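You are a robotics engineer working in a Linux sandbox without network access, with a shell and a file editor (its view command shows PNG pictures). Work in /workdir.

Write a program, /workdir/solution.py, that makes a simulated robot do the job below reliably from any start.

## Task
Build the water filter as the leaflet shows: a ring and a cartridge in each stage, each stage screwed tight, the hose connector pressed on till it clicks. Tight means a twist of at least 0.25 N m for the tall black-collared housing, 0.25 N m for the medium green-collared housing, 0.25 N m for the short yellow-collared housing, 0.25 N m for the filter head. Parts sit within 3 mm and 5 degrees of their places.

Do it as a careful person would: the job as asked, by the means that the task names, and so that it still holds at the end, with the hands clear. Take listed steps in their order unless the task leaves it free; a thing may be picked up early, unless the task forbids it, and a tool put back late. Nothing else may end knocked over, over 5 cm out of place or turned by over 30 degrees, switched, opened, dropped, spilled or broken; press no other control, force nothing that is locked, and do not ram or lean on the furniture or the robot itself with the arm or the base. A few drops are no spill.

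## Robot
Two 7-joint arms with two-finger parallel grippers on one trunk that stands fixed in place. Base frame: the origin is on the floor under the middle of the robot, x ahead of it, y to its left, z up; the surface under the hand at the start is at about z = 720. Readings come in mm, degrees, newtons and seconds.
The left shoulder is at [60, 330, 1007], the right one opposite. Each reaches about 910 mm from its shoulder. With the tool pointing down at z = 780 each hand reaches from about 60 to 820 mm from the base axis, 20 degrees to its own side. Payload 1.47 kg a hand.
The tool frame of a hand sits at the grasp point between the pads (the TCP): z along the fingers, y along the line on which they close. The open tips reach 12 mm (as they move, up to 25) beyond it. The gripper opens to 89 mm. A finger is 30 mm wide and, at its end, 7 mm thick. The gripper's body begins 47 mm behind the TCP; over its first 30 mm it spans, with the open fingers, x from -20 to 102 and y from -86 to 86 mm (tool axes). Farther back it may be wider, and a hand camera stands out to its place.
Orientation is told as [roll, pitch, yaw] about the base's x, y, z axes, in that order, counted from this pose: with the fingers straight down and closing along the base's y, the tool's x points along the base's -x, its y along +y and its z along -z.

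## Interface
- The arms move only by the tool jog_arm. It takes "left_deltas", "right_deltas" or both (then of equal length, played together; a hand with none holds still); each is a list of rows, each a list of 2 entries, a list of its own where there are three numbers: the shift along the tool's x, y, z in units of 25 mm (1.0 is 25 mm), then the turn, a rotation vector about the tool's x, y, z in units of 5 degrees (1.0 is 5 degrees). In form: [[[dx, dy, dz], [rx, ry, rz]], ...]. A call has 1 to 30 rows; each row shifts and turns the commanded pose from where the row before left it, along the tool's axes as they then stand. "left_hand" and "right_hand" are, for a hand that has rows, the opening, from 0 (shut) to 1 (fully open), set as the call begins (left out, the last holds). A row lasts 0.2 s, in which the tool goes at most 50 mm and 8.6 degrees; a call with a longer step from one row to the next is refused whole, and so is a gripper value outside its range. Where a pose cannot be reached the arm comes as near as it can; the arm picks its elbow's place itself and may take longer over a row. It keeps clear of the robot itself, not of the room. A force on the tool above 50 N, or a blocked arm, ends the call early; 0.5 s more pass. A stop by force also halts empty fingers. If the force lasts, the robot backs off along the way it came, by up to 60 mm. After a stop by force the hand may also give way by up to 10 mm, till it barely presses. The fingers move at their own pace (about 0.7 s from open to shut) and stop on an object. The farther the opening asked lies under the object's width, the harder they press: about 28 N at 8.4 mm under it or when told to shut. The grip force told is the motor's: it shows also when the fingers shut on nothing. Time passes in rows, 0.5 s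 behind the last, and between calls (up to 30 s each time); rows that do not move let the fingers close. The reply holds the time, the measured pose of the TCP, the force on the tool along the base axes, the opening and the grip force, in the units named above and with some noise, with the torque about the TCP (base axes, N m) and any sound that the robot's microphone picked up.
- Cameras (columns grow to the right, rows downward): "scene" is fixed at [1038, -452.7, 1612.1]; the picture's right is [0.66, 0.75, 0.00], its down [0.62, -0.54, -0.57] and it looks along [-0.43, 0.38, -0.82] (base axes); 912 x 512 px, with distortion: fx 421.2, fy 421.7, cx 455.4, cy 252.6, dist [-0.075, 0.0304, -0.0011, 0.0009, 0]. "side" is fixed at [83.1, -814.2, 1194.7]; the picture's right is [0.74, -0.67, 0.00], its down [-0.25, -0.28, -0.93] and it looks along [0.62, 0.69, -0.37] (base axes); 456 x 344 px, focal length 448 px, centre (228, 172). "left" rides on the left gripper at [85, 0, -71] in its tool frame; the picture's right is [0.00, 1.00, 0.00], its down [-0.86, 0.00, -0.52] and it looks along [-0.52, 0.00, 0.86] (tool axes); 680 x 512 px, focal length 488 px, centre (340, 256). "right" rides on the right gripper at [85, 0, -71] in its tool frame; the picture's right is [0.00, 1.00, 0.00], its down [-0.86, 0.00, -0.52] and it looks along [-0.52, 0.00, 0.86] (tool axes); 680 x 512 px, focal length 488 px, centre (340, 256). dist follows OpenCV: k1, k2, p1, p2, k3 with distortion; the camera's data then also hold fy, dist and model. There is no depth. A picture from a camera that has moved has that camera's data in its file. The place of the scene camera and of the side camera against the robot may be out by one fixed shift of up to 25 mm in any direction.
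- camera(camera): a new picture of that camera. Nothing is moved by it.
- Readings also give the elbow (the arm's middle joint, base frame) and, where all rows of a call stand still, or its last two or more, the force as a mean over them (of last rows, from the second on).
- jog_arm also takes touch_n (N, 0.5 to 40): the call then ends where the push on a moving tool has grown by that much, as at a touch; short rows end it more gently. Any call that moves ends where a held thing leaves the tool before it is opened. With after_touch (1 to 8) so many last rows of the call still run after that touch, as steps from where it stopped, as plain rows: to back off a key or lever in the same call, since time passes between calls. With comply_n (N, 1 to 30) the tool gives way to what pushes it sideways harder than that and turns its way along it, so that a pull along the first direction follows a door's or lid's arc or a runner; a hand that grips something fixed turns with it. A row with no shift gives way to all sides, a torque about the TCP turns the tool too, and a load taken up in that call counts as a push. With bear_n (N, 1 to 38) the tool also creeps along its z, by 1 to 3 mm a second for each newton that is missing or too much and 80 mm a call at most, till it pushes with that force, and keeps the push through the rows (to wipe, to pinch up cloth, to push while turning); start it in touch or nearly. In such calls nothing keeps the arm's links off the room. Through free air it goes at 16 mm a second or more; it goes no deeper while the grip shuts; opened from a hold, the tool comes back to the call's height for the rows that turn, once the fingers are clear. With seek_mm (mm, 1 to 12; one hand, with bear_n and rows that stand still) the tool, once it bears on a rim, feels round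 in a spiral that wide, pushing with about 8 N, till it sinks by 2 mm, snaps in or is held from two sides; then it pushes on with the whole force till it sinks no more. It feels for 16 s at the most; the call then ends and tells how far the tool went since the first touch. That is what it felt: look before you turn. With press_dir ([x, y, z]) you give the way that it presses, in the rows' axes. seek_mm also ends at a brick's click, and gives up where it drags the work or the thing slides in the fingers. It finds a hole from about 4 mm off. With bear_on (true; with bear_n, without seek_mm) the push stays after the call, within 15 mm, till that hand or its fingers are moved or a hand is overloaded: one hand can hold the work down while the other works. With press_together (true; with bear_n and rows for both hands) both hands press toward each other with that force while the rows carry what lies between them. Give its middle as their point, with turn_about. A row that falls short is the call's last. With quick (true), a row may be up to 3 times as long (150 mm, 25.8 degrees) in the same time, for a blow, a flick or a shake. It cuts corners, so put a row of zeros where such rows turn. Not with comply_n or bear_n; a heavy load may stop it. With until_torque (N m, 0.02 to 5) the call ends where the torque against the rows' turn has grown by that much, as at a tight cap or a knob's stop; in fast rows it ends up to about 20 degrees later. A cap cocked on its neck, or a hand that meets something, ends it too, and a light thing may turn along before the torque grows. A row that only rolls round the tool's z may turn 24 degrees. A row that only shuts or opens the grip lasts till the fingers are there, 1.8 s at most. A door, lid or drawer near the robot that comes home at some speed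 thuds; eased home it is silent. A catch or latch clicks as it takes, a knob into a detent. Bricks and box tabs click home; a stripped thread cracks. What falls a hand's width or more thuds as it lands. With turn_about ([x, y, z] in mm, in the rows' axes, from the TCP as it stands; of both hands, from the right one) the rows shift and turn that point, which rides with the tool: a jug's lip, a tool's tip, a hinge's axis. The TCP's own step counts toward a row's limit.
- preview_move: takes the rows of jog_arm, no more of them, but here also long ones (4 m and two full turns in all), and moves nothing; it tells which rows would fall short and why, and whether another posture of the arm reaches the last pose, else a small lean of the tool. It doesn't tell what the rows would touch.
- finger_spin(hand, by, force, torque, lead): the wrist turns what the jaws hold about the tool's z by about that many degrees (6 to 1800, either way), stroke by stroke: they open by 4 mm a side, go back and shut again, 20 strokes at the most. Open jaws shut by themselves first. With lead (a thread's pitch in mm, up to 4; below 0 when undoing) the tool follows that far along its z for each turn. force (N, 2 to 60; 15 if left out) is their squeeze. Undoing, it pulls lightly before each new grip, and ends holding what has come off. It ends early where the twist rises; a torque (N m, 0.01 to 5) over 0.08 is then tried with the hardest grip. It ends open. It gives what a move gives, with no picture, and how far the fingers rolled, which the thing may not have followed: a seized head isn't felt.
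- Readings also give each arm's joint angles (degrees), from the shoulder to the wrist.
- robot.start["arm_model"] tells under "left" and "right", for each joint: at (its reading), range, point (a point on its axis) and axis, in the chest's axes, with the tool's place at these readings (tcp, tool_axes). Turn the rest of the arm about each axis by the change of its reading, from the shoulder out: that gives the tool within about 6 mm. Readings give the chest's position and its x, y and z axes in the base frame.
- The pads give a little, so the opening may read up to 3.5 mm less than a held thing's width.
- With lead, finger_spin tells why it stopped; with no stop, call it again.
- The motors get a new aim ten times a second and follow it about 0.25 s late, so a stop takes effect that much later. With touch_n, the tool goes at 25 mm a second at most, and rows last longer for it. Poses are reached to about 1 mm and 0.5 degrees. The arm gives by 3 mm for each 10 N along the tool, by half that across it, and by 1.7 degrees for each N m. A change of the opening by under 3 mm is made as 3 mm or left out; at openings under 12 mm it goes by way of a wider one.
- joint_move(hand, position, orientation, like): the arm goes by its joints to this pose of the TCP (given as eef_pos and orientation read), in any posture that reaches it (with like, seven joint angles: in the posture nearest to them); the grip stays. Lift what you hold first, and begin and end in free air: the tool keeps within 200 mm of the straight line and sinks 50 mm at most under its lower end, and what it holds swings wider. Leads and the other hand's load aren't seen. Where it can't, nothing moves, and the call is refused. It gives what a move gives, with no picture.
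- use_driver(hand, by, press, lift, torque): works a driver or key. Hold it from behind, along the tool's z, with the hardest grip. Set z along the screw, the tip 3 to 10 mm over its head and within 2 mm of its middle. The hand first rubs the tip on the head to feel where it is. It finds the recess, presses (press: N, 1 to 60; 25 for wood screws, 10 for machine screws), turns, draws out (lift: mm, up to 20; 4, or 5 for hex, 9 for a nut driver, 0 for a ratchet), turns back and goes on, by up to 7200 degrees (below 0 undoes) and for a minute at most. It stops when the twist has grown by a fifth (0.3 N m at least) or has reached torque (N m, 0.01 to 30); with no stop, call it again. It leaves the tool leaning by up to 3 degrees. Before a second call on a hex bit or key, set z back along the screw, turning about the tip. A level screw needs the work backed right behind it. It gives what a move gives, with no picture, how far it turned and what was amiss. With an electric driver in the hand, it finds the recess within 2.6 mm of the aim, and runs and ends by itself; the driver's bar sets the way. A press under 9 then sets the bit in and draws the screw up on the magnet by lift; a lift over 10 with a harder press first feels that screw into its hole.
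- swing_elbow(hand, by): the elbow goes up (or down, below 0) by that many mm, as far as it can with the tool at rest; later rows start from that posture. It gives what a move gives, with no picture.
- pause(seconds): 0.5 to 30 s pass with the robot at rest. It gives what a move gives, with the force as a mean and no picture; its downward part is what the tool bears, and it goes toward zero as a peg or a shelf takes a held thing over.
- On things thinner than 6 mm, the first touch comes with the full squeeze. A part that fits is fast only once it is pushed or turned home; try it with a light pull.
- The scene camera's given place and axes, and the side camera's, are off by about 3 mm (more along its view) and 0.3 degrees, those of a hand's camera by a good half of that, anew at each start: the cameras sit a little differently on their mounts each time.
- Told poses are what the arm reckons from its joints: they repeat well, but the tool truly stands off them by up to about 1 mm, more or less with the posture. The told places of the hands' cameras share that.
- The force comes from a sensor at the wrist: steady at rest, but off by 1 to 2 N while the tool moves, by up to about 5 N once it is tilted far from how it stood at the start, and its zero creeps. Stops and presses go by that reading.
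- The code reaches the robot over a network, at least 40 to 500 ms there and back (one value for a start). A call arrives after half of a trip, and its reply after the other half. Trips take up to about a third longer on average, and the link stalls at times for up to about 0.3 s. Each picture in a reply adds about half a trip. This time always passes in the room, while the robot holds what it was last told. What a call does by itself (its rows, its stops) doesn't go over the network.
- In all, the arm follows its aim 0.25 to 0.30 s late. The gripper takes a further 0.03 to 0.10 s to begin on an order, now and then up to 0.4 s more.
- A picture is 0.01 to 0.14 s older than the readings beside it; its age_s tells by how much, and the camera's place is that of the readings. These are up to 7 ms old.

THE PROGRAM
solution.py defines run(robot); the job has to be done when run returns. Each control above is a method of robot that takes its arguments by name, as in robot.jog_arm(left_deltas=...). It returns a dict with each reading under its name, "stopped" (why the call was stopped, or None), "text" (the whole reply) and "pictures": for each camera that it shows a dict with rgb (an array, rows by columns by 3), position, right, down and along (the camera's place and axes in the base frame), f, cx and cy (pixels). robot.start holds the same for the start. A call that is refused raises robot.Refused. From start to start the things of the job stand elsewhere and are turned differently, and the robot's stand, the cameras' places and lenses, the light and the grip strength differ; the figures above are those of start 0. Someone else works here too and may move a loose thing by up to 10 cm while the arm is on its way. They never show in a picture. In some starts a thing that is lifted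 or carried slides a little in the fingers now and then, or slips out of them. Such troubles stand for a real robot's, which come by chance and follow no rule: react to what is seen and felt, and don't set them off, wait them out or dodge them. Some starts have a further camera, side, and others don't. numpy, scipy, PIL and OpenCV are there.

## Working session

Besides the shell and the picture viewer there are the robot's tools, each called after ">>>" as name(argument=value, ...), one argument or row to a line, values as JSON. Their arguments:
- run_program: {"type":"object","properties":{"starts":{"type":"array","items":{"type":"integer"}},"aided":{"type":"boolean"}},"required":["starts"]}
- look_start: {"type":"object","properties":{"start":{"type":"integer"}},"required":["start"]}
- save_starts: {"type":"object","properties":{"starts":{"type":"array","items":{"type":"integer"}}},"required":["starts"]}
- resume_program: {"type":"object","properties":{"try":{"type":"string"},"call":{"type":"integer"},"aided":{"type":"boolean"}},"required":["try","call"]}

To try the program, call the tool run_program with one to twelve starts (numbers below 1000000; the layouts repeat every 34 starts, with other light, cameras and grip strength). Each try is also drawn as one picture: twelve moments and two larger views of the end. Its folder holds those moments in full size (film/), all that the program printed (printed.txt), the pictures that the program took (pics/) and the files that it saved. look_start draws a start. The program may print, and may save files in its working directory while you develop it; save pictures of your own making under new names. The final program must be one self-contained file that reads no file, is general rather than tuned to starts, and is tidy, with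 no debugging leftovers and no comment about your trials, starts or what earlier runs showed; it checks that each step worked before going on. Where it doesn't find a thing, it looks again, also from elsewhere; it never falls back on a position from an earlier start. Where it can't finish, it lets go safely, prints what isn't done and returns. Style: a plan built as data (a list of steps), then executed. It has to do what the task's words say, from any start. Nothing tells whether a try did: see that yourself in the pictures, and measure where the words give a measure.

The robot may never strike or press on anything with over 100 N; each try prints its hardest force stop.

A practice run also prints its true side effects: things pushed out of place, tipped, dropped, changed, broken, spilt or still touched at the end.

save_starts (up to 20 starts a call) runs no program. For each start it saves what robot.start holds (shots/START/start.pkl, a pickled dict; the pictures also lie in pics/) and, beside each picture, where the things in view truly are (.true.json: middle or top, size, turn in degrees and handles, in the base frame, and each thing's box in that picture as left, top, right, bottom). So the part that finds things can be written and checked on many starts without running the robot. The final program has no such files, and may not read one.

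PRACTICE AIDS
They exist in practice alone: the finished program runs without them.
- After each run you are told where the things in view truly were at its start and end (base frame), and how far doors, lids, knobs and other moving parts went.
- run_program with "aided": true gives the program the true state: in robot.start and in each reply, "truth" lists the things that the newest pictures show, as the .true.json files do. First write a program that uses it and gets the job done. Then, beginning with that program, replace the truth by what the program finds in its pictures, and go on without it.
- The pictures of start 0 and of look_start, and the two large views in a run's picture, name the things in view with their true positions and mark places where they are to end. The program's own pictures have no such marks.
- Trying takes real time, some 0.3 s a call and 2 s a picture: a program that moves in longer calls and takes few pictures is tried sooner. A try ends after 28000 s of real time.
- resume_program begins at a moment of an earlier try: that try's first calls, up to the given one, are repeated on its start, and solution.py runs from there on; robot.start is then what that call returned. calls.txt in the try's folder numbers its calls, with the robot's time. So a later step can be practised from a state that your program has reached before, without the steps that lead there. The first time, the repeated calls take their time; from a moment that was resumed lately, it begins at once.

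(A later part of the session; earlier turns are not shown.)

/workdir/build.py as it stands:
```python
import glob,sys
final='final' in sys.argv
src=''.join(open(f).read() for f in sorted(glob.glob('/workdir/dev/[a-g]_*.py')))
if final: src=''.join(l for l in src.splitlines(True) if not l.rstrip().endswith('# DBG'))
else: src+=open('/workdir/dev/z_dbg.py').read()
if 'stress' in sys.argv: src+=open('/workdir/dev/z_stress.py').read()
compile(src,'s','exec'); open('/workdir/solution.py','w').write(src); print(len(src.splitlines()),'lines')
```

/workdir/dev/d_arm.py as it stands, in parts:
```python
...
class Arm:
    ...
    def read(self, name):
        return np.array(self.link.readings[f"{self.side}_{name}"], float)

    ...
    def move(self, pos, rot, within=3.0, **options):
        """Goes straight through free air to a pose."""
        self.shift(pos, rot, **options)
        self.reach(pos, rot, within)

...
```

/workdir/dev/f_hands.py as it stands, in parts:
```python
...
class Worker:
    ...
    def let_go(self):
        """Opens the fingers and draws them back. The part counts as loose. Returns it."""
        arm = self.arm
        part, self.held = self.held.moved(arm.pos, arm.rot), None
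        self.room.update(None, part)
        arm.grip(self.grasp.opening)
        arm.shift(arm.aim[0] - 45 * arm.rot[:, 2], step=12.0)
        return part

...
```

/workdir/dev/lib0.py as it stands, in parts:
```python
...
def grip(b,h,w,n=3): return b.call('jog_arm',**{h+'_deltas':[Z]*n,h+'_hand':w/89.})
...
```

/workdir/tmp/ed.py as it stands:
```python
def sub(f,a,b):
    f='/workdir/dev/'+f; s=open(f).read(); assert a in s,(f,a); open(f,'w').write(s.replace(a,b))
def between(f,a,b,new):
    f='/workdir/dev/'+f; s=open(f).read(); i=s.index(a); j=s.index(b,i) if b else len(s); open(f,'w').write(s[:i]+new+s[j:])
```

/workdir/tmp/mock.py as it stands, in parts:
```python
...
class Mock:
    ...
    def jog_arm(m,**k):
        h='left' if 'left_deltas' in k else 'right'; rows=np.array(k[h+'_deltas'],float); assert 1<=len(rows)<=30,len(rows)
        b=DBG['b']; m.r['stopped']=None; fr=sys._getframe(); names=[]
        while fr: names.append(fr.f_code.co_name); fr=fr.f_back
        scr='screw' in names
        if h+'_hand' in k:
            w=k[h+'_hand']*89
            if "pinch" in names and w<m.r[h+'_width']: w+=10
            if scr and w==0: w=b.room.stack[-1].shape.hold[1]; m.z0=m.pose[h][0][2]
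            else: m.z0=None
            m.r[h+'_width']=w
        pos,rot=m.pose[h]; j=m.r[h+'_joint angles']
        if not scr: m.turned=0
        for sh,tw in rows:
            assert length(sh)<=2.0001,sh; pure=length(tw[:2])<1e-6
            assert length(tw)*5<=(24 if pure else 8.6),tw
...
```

>>> run_program(
  starts=[59,57,20,31,19],
  aided=true,
)

```text
start 59: the program ran to its end; ended at 239 s after 75 calls; force stops 0; side effects: none; picture: runs/024_start59/film.png
truly, at the start (base frame, mm): filter foot middle [703.0, 133.0, 752.0], turned -7.0 degrees; sealing ring middle [614.0, -100.0, 739.0], turned -90.0 degrees; carbon cartridge middle [750.0, -25.0, 753.0], turned -90.0 degrees; sealing ring middle [614.0, -178.0, 739.0], turned -90.0 degrees; zeolite cartridge middle [680.0, -25.0, 749.0], turned -90.0 degrees; sealing ring middle [692.0, -100.0, 739.0], turned -90.0 degrees; felt cartridge middle [621.0, -17.0, 745.0], turned 77.0 degrees; sealing ring middle [692.0, -178.0, 739.0], turned -90.0 degrees; mesh cartridge middle [755.0, -162.0, 739.0], turned -116.0 degrees; tall black-collared housing middle [714.0, 388.0, 751.0], turned -100.0 degrees; medium green-collared housing middle [706.0, 268.0, 753.0], turned 171.0 degrees; short yellow-collared housing middle [628.0, 376.0, 749.0], turned -90.0 degrees; filter head middle [614.0, 272.0, 747.0], turned 32.0 degrees; hose connector middle [778.0, -254.0, 734.0], turned -91.0 degrees; green housing tray middle [680.0, 330.0, 728.0], turned -90.0 degrees; blue t-shirt middle [513.0, -406.0, 765.0], its own corners (two of the hem, then the upper outer ends) [[613.0, -450.0, 722.0], [580.0, -431.0, 721.0], [610.0, -366.0, 750.0], [610.0, -381.0, 724.0]], the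 middle of its top edge [455.0, -384.0, 798.0], 12% lying open
truly, at the end (base frame, mm): filter foot middle [450.0, 77.0, 752.0], turned -13.0 degrees; sealing ring middle [614.0, -100.0, 739.0], turned -90.0 degrees; carbon cartridge middle [750.0, -25.0, 753.0], turned -90.0 degrees; sealing ring middle [614.0, -178.0, 739.0], turned -90.0 degrees; zeolite cartridge middle [680.0, -25.0, 749.0], turned -90.0 degrees; sealing ring middle [692.0, -100.0, 739.0], turned -90.0 degrees; felt cartridge middle [621.0, -17.0, 745.0], turned 77.0 degrees; sealing ring middle [692.0, -178.0, 739.0], turned -90.0 degrees; mesh cartridge middle [755.0, -162.0, 739.0], turned -116.0 degrees; tall black-collared housing middle [714.0, 388.0, 751.0], turned -100.0 degrees; medium green-collared housing middle [706.0, 268.0, 753.0], turned 171.0 degrees; short yellow-collared housing middle [628.0, 376.0, 749.0], turned -90.0 degrees; filter head middle [614.0, 272.0, 747.0], turned 32.0 degrees; hose connector middle [778.0, -254.0, 734.0], turned -91.0 degrees; blue t-shirt middle [513.0, -406.0, 765.0], its own corners (two of the hem, then the upper outer ends) [[613.0, -450.0, 722.0], [580.0, -431.0, 721.0], [610.0, -366.0, 750.0], [610.0, -381.0, 724.0]], the middle of its top edge [455.0, -384.0, 798.0], 12% lying open; green housing tray middle [680.0, 330.0, 728.0], turned -90.0 degrees

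start 57: the program ran to its end; ended at 154 s after 67 calls; force stops 0; side effects: none; picture: runs/024_start57/film.png
truly, at the start (base frame, mm): filter foot middle [640.0, -21.0, 752.0], turned -82.0 degrees; sealing ring middle [563.0, -246.0, 739.0], turned -91.0 degrees; carbon cartridge middle [681.0, -166.0, 753.0], turned 109.0 degrees; sealing ring middle [562.0, -324.0, 739.0], turned -91.0 degrees; zeolite cartridge middle [631.0, -173.0, 749.0], turned -91.0 degrees; sealing ring middle [641.0, -248.0, 739.0], turned -91.0 degrees; felt cartridge middle [561.0, -171.0, 745.0], turned -91.0 degrees; sealing ring middle [640.0, -326.0, 739.0], turned -91.0 degrees; mesh cartridge middle [707.0, -249.0, 739.0], turned -91.0 degrees; tall black-collared housing middle [682.0, 226.0, 757.0], turned -90.0 degrees; medium green-collared housing middle [682.0, 134.0, 753.0], turned -90.0 degrees; short yellow-collared housing middle [592.0, 220.0, 749.0], turned -125.0 degrees; filter head middle [567.0, 115.0, 747.0], turned 41.0 degrees; hose connector middle [781.0, -319.0, 734.0], turned -147.0 degrees; green housing tray middle [630.0, 180.0, 728.0], turned -90.0 degrees; cartridge board middle [629.0, -253.0, 728.0], turned -91.0 degrees
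truly, at the end (base frame, mm): filter foot middle [406.0, -19.0, 752.0], turned -79.0 degrees; sealing ring middle [563.0, -246.0, 739.0], turned -91.0 degrees; carbon cartridge middle [681.0, -166.0, 753.0], turned 109.0 degrees; sealing ring middle [562.0, -324.0, 739.0], turned -91.0 degrees; zeolite cartridge middle [631.0, -173.0, 749.0], turned -91.0 degrees; sealing ring middle [641.0, -248.0, 739.0], turned -91.0 degrees; felt cartridge middle [561.0, -171.0, 745.0], turned -91.0 degrees; sealing ring middle [640.0, -326.0, 739.0], turned -91.0 degrees; mesh cartridge middle [707.0, -249.0, 739.0], turned -91.0 degrees; tall black-collared housing middle [682.0, 226.0, 757.0], turned -90.0 degrees; medium green-collared housing middle [682.0, 134.0, 753.0], turned -90.0 degrees; short yellow-collared housing middle [592.0, 220.0, 749.0], turned -125.0 degrees; filter head middle [567.0, 115.0, 747.0], turned 41.0 degrees; hose connector middle [781.0, -319.0, 734.0], turned -147.0 degrees; blue t-shirt middle [463.0, -556.0, 765.0], its own corners (two of the hem, then the upper outer ends) [[563.0, -600.0, 722.0], [530.0, -581.0, 721.0], [560.0, -516.0, 750.0], [560.0, -531.0, 724.0]], the middle of its top edge [405.0, -534.0, 798.0], 12% lying open; cartridge board middle [629.0, -253.0, 728.0], turned -91.0 degrees

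start 20: the program ran to its end; ended at 197 s after 68 calls; force stops 0; side effects: none; picture: runs/024_start20/film.png
truly, at the start (base frame, mm): filter foot middle [632.0, 34.0, 752.0], turned -82.0 degrees; sealing ring middle [558.0, -202.0, 739.0], turned -92.0 degrees; carbon cartridge middle [692.0, -118.0, 753.0], turned 67.0 degrees; sealing ring middle [555.0, -280.0, 739.0], turned -92.0 degrees; zeolite cartridge middle [627.0, -129.0, 749.0], turned -92.0 degrees; sealing ring middle [636.0, -205.0, 739.0], turned -92.0 degrees; felt cartridge middle [557.0, -127.0, 745.0], turned -92.0 degrees; sealing ring middle [633.0, -283.0, 739.0], turned -92.0 degrees; mesh cartridge middle [702.0, -207.0, 739.0], turned -92.0 degrees; tall black-collared housing middle [711.0, 274.0, 751.0], turned 16.0 degrees; medium green-collared housing middle [683.0, 183.0, 753.0], turned -89.0 degrees; short yellow-collared housing middle [600.0, 298.0, 749.0], turned -33.0 degrees; filter head middle [552.0, 195.0, 747.0], turned 122.0 degrees; hose connector middle [797.0, -245.0, 733.0], turned -165.0 degrees; green housing tray middle [631.0, 229.0, 728.0], turned -89.0 degrees; cartridge board middle [624.0, -209.0, 728.0], turned -92.0 degrees
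truly, at the end (base frame, mm): filter foot middle [394.0, 39.0, 752.0], turned -78.0 degrees; sealing ring middle [558.0, -202.0, 739.0], turned -92.0 degrees; carbon cartridge middle [692.0, -118.0, 753.0], turned 67.0 degrees; sealing ring middle [555.0, -280.0, 739.0], turned -92.0 degrees; zeolite cartridge middle [627.0, -129.0, 749.0], turned -92.0 degrees; sealing ring middle [636.0, -205.0, 739.0], turned -92.0 degrees; felt cartridge middle [557.0, -127.0, 745.0], turned -92.0 degrees; sealing ring middle [633.0, -283.0, 739.0], turned -92.0 degrees; mesh cartridge middle [702.0, -207.0, 739.0], turned -92.0 degrees; tall black-collared housing middle [711.0, 274.0, 751.0], turned 16.0 degrees; medium green-collared housing middle [683.0, 183.0, 753.0], turned -89.0 degrees; short yellow-collared housing middle [600.0, 298.0, 749.0], turned -33.0 degrees; filter head middle [552.0, 195.0, 747.0], turned 122.0 degrees; hose connector middle [797.0, -245.0, 733.0], turned -165.0 degrees; blue t-shirt middle [463.0, -506.0, 765.0], its own corners (two of the hem, then the upper outer ends) [[563.0, -550.0, 722.0], [530.0, -531.0, 721.0], [560.0, -466.0, 750.0], [560.0, -481.0, 724.0]], the middle of its top edge [405.0, -484.0, 798.0], 12% lying open; green housing tray middle [631.0, 229.0, 728.0], turned -89.0 degrees

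start 31: the program ran to its end; ended at 204 s after 78 calls; force stops 0; side effects: none; picture: runs/024_start31/film.png
truly, at the start (base frame, mm): filter foot middle [690.0, 177.0, 752.0], turned -95.0 degrees; sealing ring middle [614.0, -50.0, 739.0], turned -90.0 degrees; carbon cartridge middle [750.0, 25.0, 753.0], turned -90.0 degrees; sealing ring middle [614.0, -128.0, 739.0], turned -90.0 degrees; zeolite cartridge middle [680.0, 25.0, 749.0], turned -90.0 degrees; sealing ring middle [692.0, -50.0, 739.0], turned -90.0 degrees; felt cartridge middle [630.0, 43.0, 745.0], turned 13.0 degrees; sealing ring middle [692.0, -128.0, 739.0], turned -90.0 degrees; mesh cartridge middle [799.0, -55.0, 735.0], turned -33.0 degrees; tall black-collared housing middle [745.0, 421.0, 751.0], turned 21.0 degrees; medium green-collared housing middle [732.0, 340.0, 753.0], turned -86.0 degrees; short yellow-collared housing middle [639.0, 420.0, 749.0], turned -4.0 degrees; filter head middle [615.0, 313.0, 747.0], turned -101.0 degrees; hose connector middle [789.0, -120.0, 743.0], turned 40.0 degrees; cartridge board middle [680.0, -55.0, 728.0], turned -90.0 degrees; green housing tray middle [677.0, 382.0, 728.0], turned -86.0 degrees
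truly, at the end (base frame, mm): filter foot middle [455.0, 77.0, 752.0], turned -102.0 degrees; sealing ring middle [614.0, -50.0, 739.0], turned -90.0 degrees; carbon cartridge middle [750.0, 25.0, 753.0], turned -90.0 degrees; sealing ring middle [614.0, -128.0, 739.0], turned -90.0 degrees; zeolite cartridge middle [680.0, 25.0, 749.0], turned -90.0 degrees; sealing ring middle [692.0, -50.0, 739.0], turned -90.0 degrees; felt cartridge middle [630.0, 43.0, 745.0], turned 13.0 degrees; sealing ring middle [692.0, -128.0, 739.0], turned -90.0 degrees; mesh cartridge middle [799.0, -55.0, 735.0], turned -33.0 degrees; tall black-collared housing middle [745.0, 421.0, 751.0], turned 21.0 degrees; medium green-collared housing middle [732.0, 340.0, 753.0], turned -86.0 degrees; short yellow-collared housing middle [639.0, 420.0, 749.0], turned -4.0 degrees; filter head middle [615.0, 313.0, 747.0], turned -101.0 degrees; hose connector middle [789.0, -120.0, 743.0], turned 40.0 degrees; blue t-shirt middle [513.0, -356.0, 765.0], its own corners (two of the hem, then the upper outer ends) [[613.0, -400.0, 722.0], [580.0, -381.0, 721.0], [610.0, -316.0, 750.0], [610.0, -331.0, 724.0]], the middle of its top edge [455.0, -334.0, 798.0], 12% lying open; green housing tray middle [677.0, 382.0, 728.0], turned -86.0 degrees

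start 19: the program ran to its end; ended at 196 s after 74 calls; force stops 0; side effects: none; picture: runs/024_start19/film.png
truly, at the start (base frame, mm): filter foot middle [638.0, -43.0, 752.0], turned -84.0 degrees; sealing ring middle [558.0, -259.0, 739.0], turned -88.0 degrees; carbon cartridge middle [664.0, -172.0, 753.0], turned 173.0 degrees; sealing ring middle [561.0, -337.0, 739.0], turned -88.0 degrees; zeolite cartridge middle [615.0, -190.0, 749.0], turned 89.0 degrees; sealing ring middle [636.0, -256.0, 739.0], turned -88.0 degrees; felt cartridge middle [551.0, -184.0, 745.0], turned -88.0 degrees; sealing ring middle [639.0, -334.0, 739.0], turned -88.0 degrees; mesh cartridge middle [702.0, -254.0, 739.0], turned -88.0 degrees; tall black-collared housing middle [662.0, 208.0, 751.0], turned -119.0 degrees; medium green-collared housing middle [679.0, 104.0, 753.0], turned -90.0 degrees; short yellow-collared housing middle [548.0, 187.0, 749.0], turned 49.0 degrees; filter head middle [548.0, 83.0, 747.0], turned -89.0 degrees; hose connector middle [753.0, -343.0, 735.0], turned 71.0 degrees; cartridge board middle [624.0, -262.0, 728.0], turned -88.0 degrees; green housing tray middle [627.0, 150.0, 728.0], turned -90.0 degrees
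truly, at the end (base frame, mm): filter foot middle [390.0, -22.0, 752.0], turned -80.0 degrees; sealing ring middle [558.0, -259.0, 739.0], turned -88.0 degrees; carbon cartridge middle [664.0, -172.0, 753.0], turned 173.0 degrees; sealing ring middle [561.0, -337.0, 739.0], turned -88.0 degrees; zeolite cartridge middle [615.0, -190.0, 749.0], turned 89.0 degrees; sealing ring middle [636.0, -256.0, 739.0], turned -88.0 degrees; felt cartridge middle [551.0, -184.0, 745.0], turned -88.0 degrees; sealing ring middle [639.0, -334.0, 739.0], turned -88.0 degrees; mesh cartridge middle [702.0, -254.0, 739.0], turned -88.0 degrees; tall black-collared housing middle [662.0, 208.0, 751.0], turned -119.0 degrees; medium green-collared housing middle [679.0, 104.0, 753.0], turned -90.0 degrees; short yellow-collared housing middle [548.0, 187.0, 749.0], turned 49.0 degrees; filter head middle [548.0, 83.0, 747.0], turned -89.0 degrees; hose connector middle [753.0, -343.0, 735.0], turned 71.0 degrees; blue t-shirt middle [463.0, -556.0, 765.0], its own corners (two of the hem, then the upper outer ends) [[563.0, -600.0, 722.0], [530.0, -581.0, 721.0], [560.0, -516.0, 750.0], [560.0, -531.0, 724.0]], the middle of its top edge [405.0, -534.0, 798.0], 12% lying open; cartridge board middle [624.0, -262.0, 728.0], turned -88.0 degrees
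```

```bash
cd /workdir && for s in 59 57 20 31 19; do echo == $s; grep -E "^[a-zA-Z]|grip|bears|slid|!|camera|search|short|track" runs/024_start$s/printed.txt | cut -c1-230; done
```

```text
== 59
  29  112   grip w 42.2 of 42.4 short -0.6 [-2.8  0.   1.4]
  33  120   bears [-1.8  0.2 -9.2] [-1.4  0.2 -0.2]
  35  133   slid [-251.8   -0.2    0. ] [453.8 132.2 798.4] [ 1.3 -0.5 -5.6] [-0.   0.3 -0.1] [ -3.4  12.7  29.7 134.5 -10.9  34.8 124.7] False
  46  156   bears [  0.3  -0.9 -10.2] [-0.7  2.4  2.1]
  47  161   slid [ -2.1 -61.4   0. ] [448.9  76.4 799.4] [ 0.3  3.6 -3.7] [ 0.1  0.  -0.1] [ -8.8  19.8  42.  128.5 -21.   38.8  46.2] False
  60  190   track 0.44 [-0.7  1.1] foot [450  77 752] t0 s0.00 err[-0.4  0.5  0.5] T0
  60  190   camera [ 1.8 -1.  -4.5  0.2 -0.2  0. ]
  60  190   track 0.81 [ 0.8 -1.3] foot [450  76 752] t0 s0.00 err[ 0.4 -0.9  0.5] T0
  73  228   track 0.79 [ 1.4 -0.6] foot [452  76 752] t0 s0.00 err[ 1.8 -1.4  0.5] T0
  73  228   camera [ 0.3  2.   0.8  0.  -0.3 -0.1]
  73  228   track 0.92 [-1.9  0.6] foot [450  76 752] t0 s0.00 err[-0.1 -0.8  0.5] T0
The filter is built.
== 57
  28   68   grip w 42.0 of 42.4 short 0.2 [-0.7 -0.7  1. ]
  37   81   bears [-0.2 -0.5 -8.2] [-1.4  0.1  0.5]
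  39   92   slid [-239.8    0.5    0. ] [404.8 -20.2 803.3] [ 7.2 -1.8 -6.1] [-0.  -0.1 -0.1] [ 38.4  13.5   3.5 130.2  -1.5  35.7 -46.5] False
  52  113   track 0.79 [-0.2  1.8] foot [405 -18 752] t0 s0.00 err[-0.6  0.9  0.5] T0
  52  113   camera [ 2.2  0.1 -1.2 -0.  -0.1  0. ]
  52  113   track 0.78 [-0.3 -1.2] foot [405 -19 752] t0 s0.00 err[-0.8 -0.4  0.5] T0
  64  140   track 0.75 [ 0.7 -1.7] foot [406 -21 752] t0 s0.00 err[-0.1 -2.1  0.5] T0
  64  140   camera [ 0.8  1.5 -0.6 -0.2 -0.  -0.1]
  64  140   track 0.89 [-0.1  2.2] foot [406 -19 752] t0 s0.00 err[-0.2  0.1  0.5] T0
The filter is built.
== 20
  30  104   grip w 42.4 of 42.4 short -0.1 [-4.7  0.9  2. ]
  38  117   bears [-1.1 -1.3 -9.6] [-1.7 -0.8  0.1]
  40  129   slid [-238.8   -0.7    0. ] [395.4  33.1 799. ] [ 3.7 -0.9 -5.6] [-0.1 -0.2  0. ] [  8.5  14.   32.6 133.4 -12.8  34.9 141.1] False
  53  152   track 0.55 [-0.8  7.8] foot [395  41 752] t0 s0.00 err[0.7 1.6 0.5] T0
  53  152   camera [ 1.5 -1.4 -2.6 -0.  -0.3  0.1]
  53  152   track 0.87 [ 0.6 -1.4] foot [395  39 752] t0 s0.00 err[1.3 0.1 0.5] T0
  66  187   track 0.49 [1.1 0.4] foot [396  40 752] t0 s0.00 err[2.4 0.6 0.5] T0
  66  187   camera [-0.5  1.5  3.6  0.  -0.1 -0. ]
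  66  187   track 0.86 [-1.5 -0.2] foot [395  39 752] t0 s0.00 err[0.9 0.4 0.5] T0
The filter is built.
== 31
  31   97   grip w 42.5 of 42.4 short -0.9 [-2.  -0.6  0.9]
  36  104   bears [ 1.9 -0.4 -8.8] [-0.6  0.1 -0.2]
  38  116   slid [-236.8    0.1    0. ] [454.7 178.6 798.2] [ 2.6  1.3 -5.5] [ 0.   0.2 -0. ] [ -8.5   9.6  29.  138.3  -8.3  33.7 117. ] False
  49  135   bears [-1.1  0.8 -7. ] [-1.7  3.3  1.7]
  50  140   slid [  -1.6 -107.9    0. ] [451.   77.5 798.4] [ 1.1  5.3 -1.7] [ 0.5 -0.   0.1] [ -6.3  19.6  39.5 128.  -20.3  39.   47.4] False
  63  164   track 0.74 [ 3.1 -0.4] foot [455  78 752] t0 s0.00 err[0.1 0.8 0.5] T0
  63  164   camera [ 0.8 -0.2 -1.3  0.1 -0.   0. ]
  63  164   track 0.87 [ 0.  -0.6] foot [455  77 752] t0 s0.00 err[0.1 0.2 0.5] T0
  76  195   track 0.79 [-0.7 -1.9] foot [454  75 752] t0 s0.00 err[-0.6 -1.7  0.5] T0
  76  195   camera [-0.1 -1.  -1.2 -0.1 -0.   0. ]
  76  195   track 0.85 [0.6 0.4] foot [455  76 752] t0 s0.00 err[-0.  -1.3  0.5] T0
The filter is built.
== 19
  29   92   grip w 42.0 of 42.4 short 0.6 [-0.5 -1.  -0.2]
  33   99   bears [-0.5  1.8 -9.6] [-1.5 -0.3  0.9]
  35  111   slid [-249.9   -0.1    0. ] [395.2 -44.9 804.1] [ 6.8  0.  -6.3] [ 0.  -0.   0.1] [ 34.9   9.7   5.4 135.6  -1.7  33.7 -48.1] False
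  45  127   bears [-2.5 -3.  -6.8] [ 1.1 -2.7  1.7]
  46  129   slid [-6.6 25.1  0. ] [384.2 -23.2 799.2] [ 0.5 -3.9 -9.7] [-0.  0.  0.] [ 43.6  11.9  -0.2 133.2   0.   35.2  28.7] False
  59  154   track 0.76 [-1.7  0.7] foot [389 -21 752] t0 s0.00 err[-0.9  1.1  0.5] T0
  59  154   camera [ 1.4 -0.8 -1.  -0.  -0.   0. ]
  59  154   track 0.83 [ 0.7 -1. ] foot [390 -22 752] t0 s0.00 err[-0.2  0.1  0.5] T0
  71  181   track 0.77 [ 1.8 -2.2] foot [392 -24 752] t0 s0.00 err[ 1.6 -2.1  0.5] T0
  71  181   camera [ 2.2  2.   0.3 -0.  -0.1 -0.1]
  71  181   track 0.91 [-1.4  2.5] foot [390 -22 752] t0 s0.00 err[0.2 0.4 0.5] T0
The filter is built.
```

```bash
cd /workdir && cat > tmp/e.py <<'E'
exec(open('/workdir/tmp/ed.py').read())
sub('f_hands.py','''        arm.grip(self.grasp.opening)
        arm.move(pos, rot, 1.0)
''','''        arm.grip(self.grasp.width + 24)
        arm.move(pos, rot, 1.0)
''')
E
python3 tmp/e.py; sed -i 's/if "pinch" in names and/if ("pinch" in names or "slide" in names) and/' tmp/mock.py; export OMP_NUM_THREADS=1 OPENBLAS_NUM_THREADS=1; python3 tmp/mock.py 8 19 | cut -c1-200; python3 build.py
```

```text
8 t 1232 calls 466 cpu 9 side: 3 | The filter is built.
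19 t 1216 calls 463 cpu 11 side: 3 | The filter is built.
1960 lines
```

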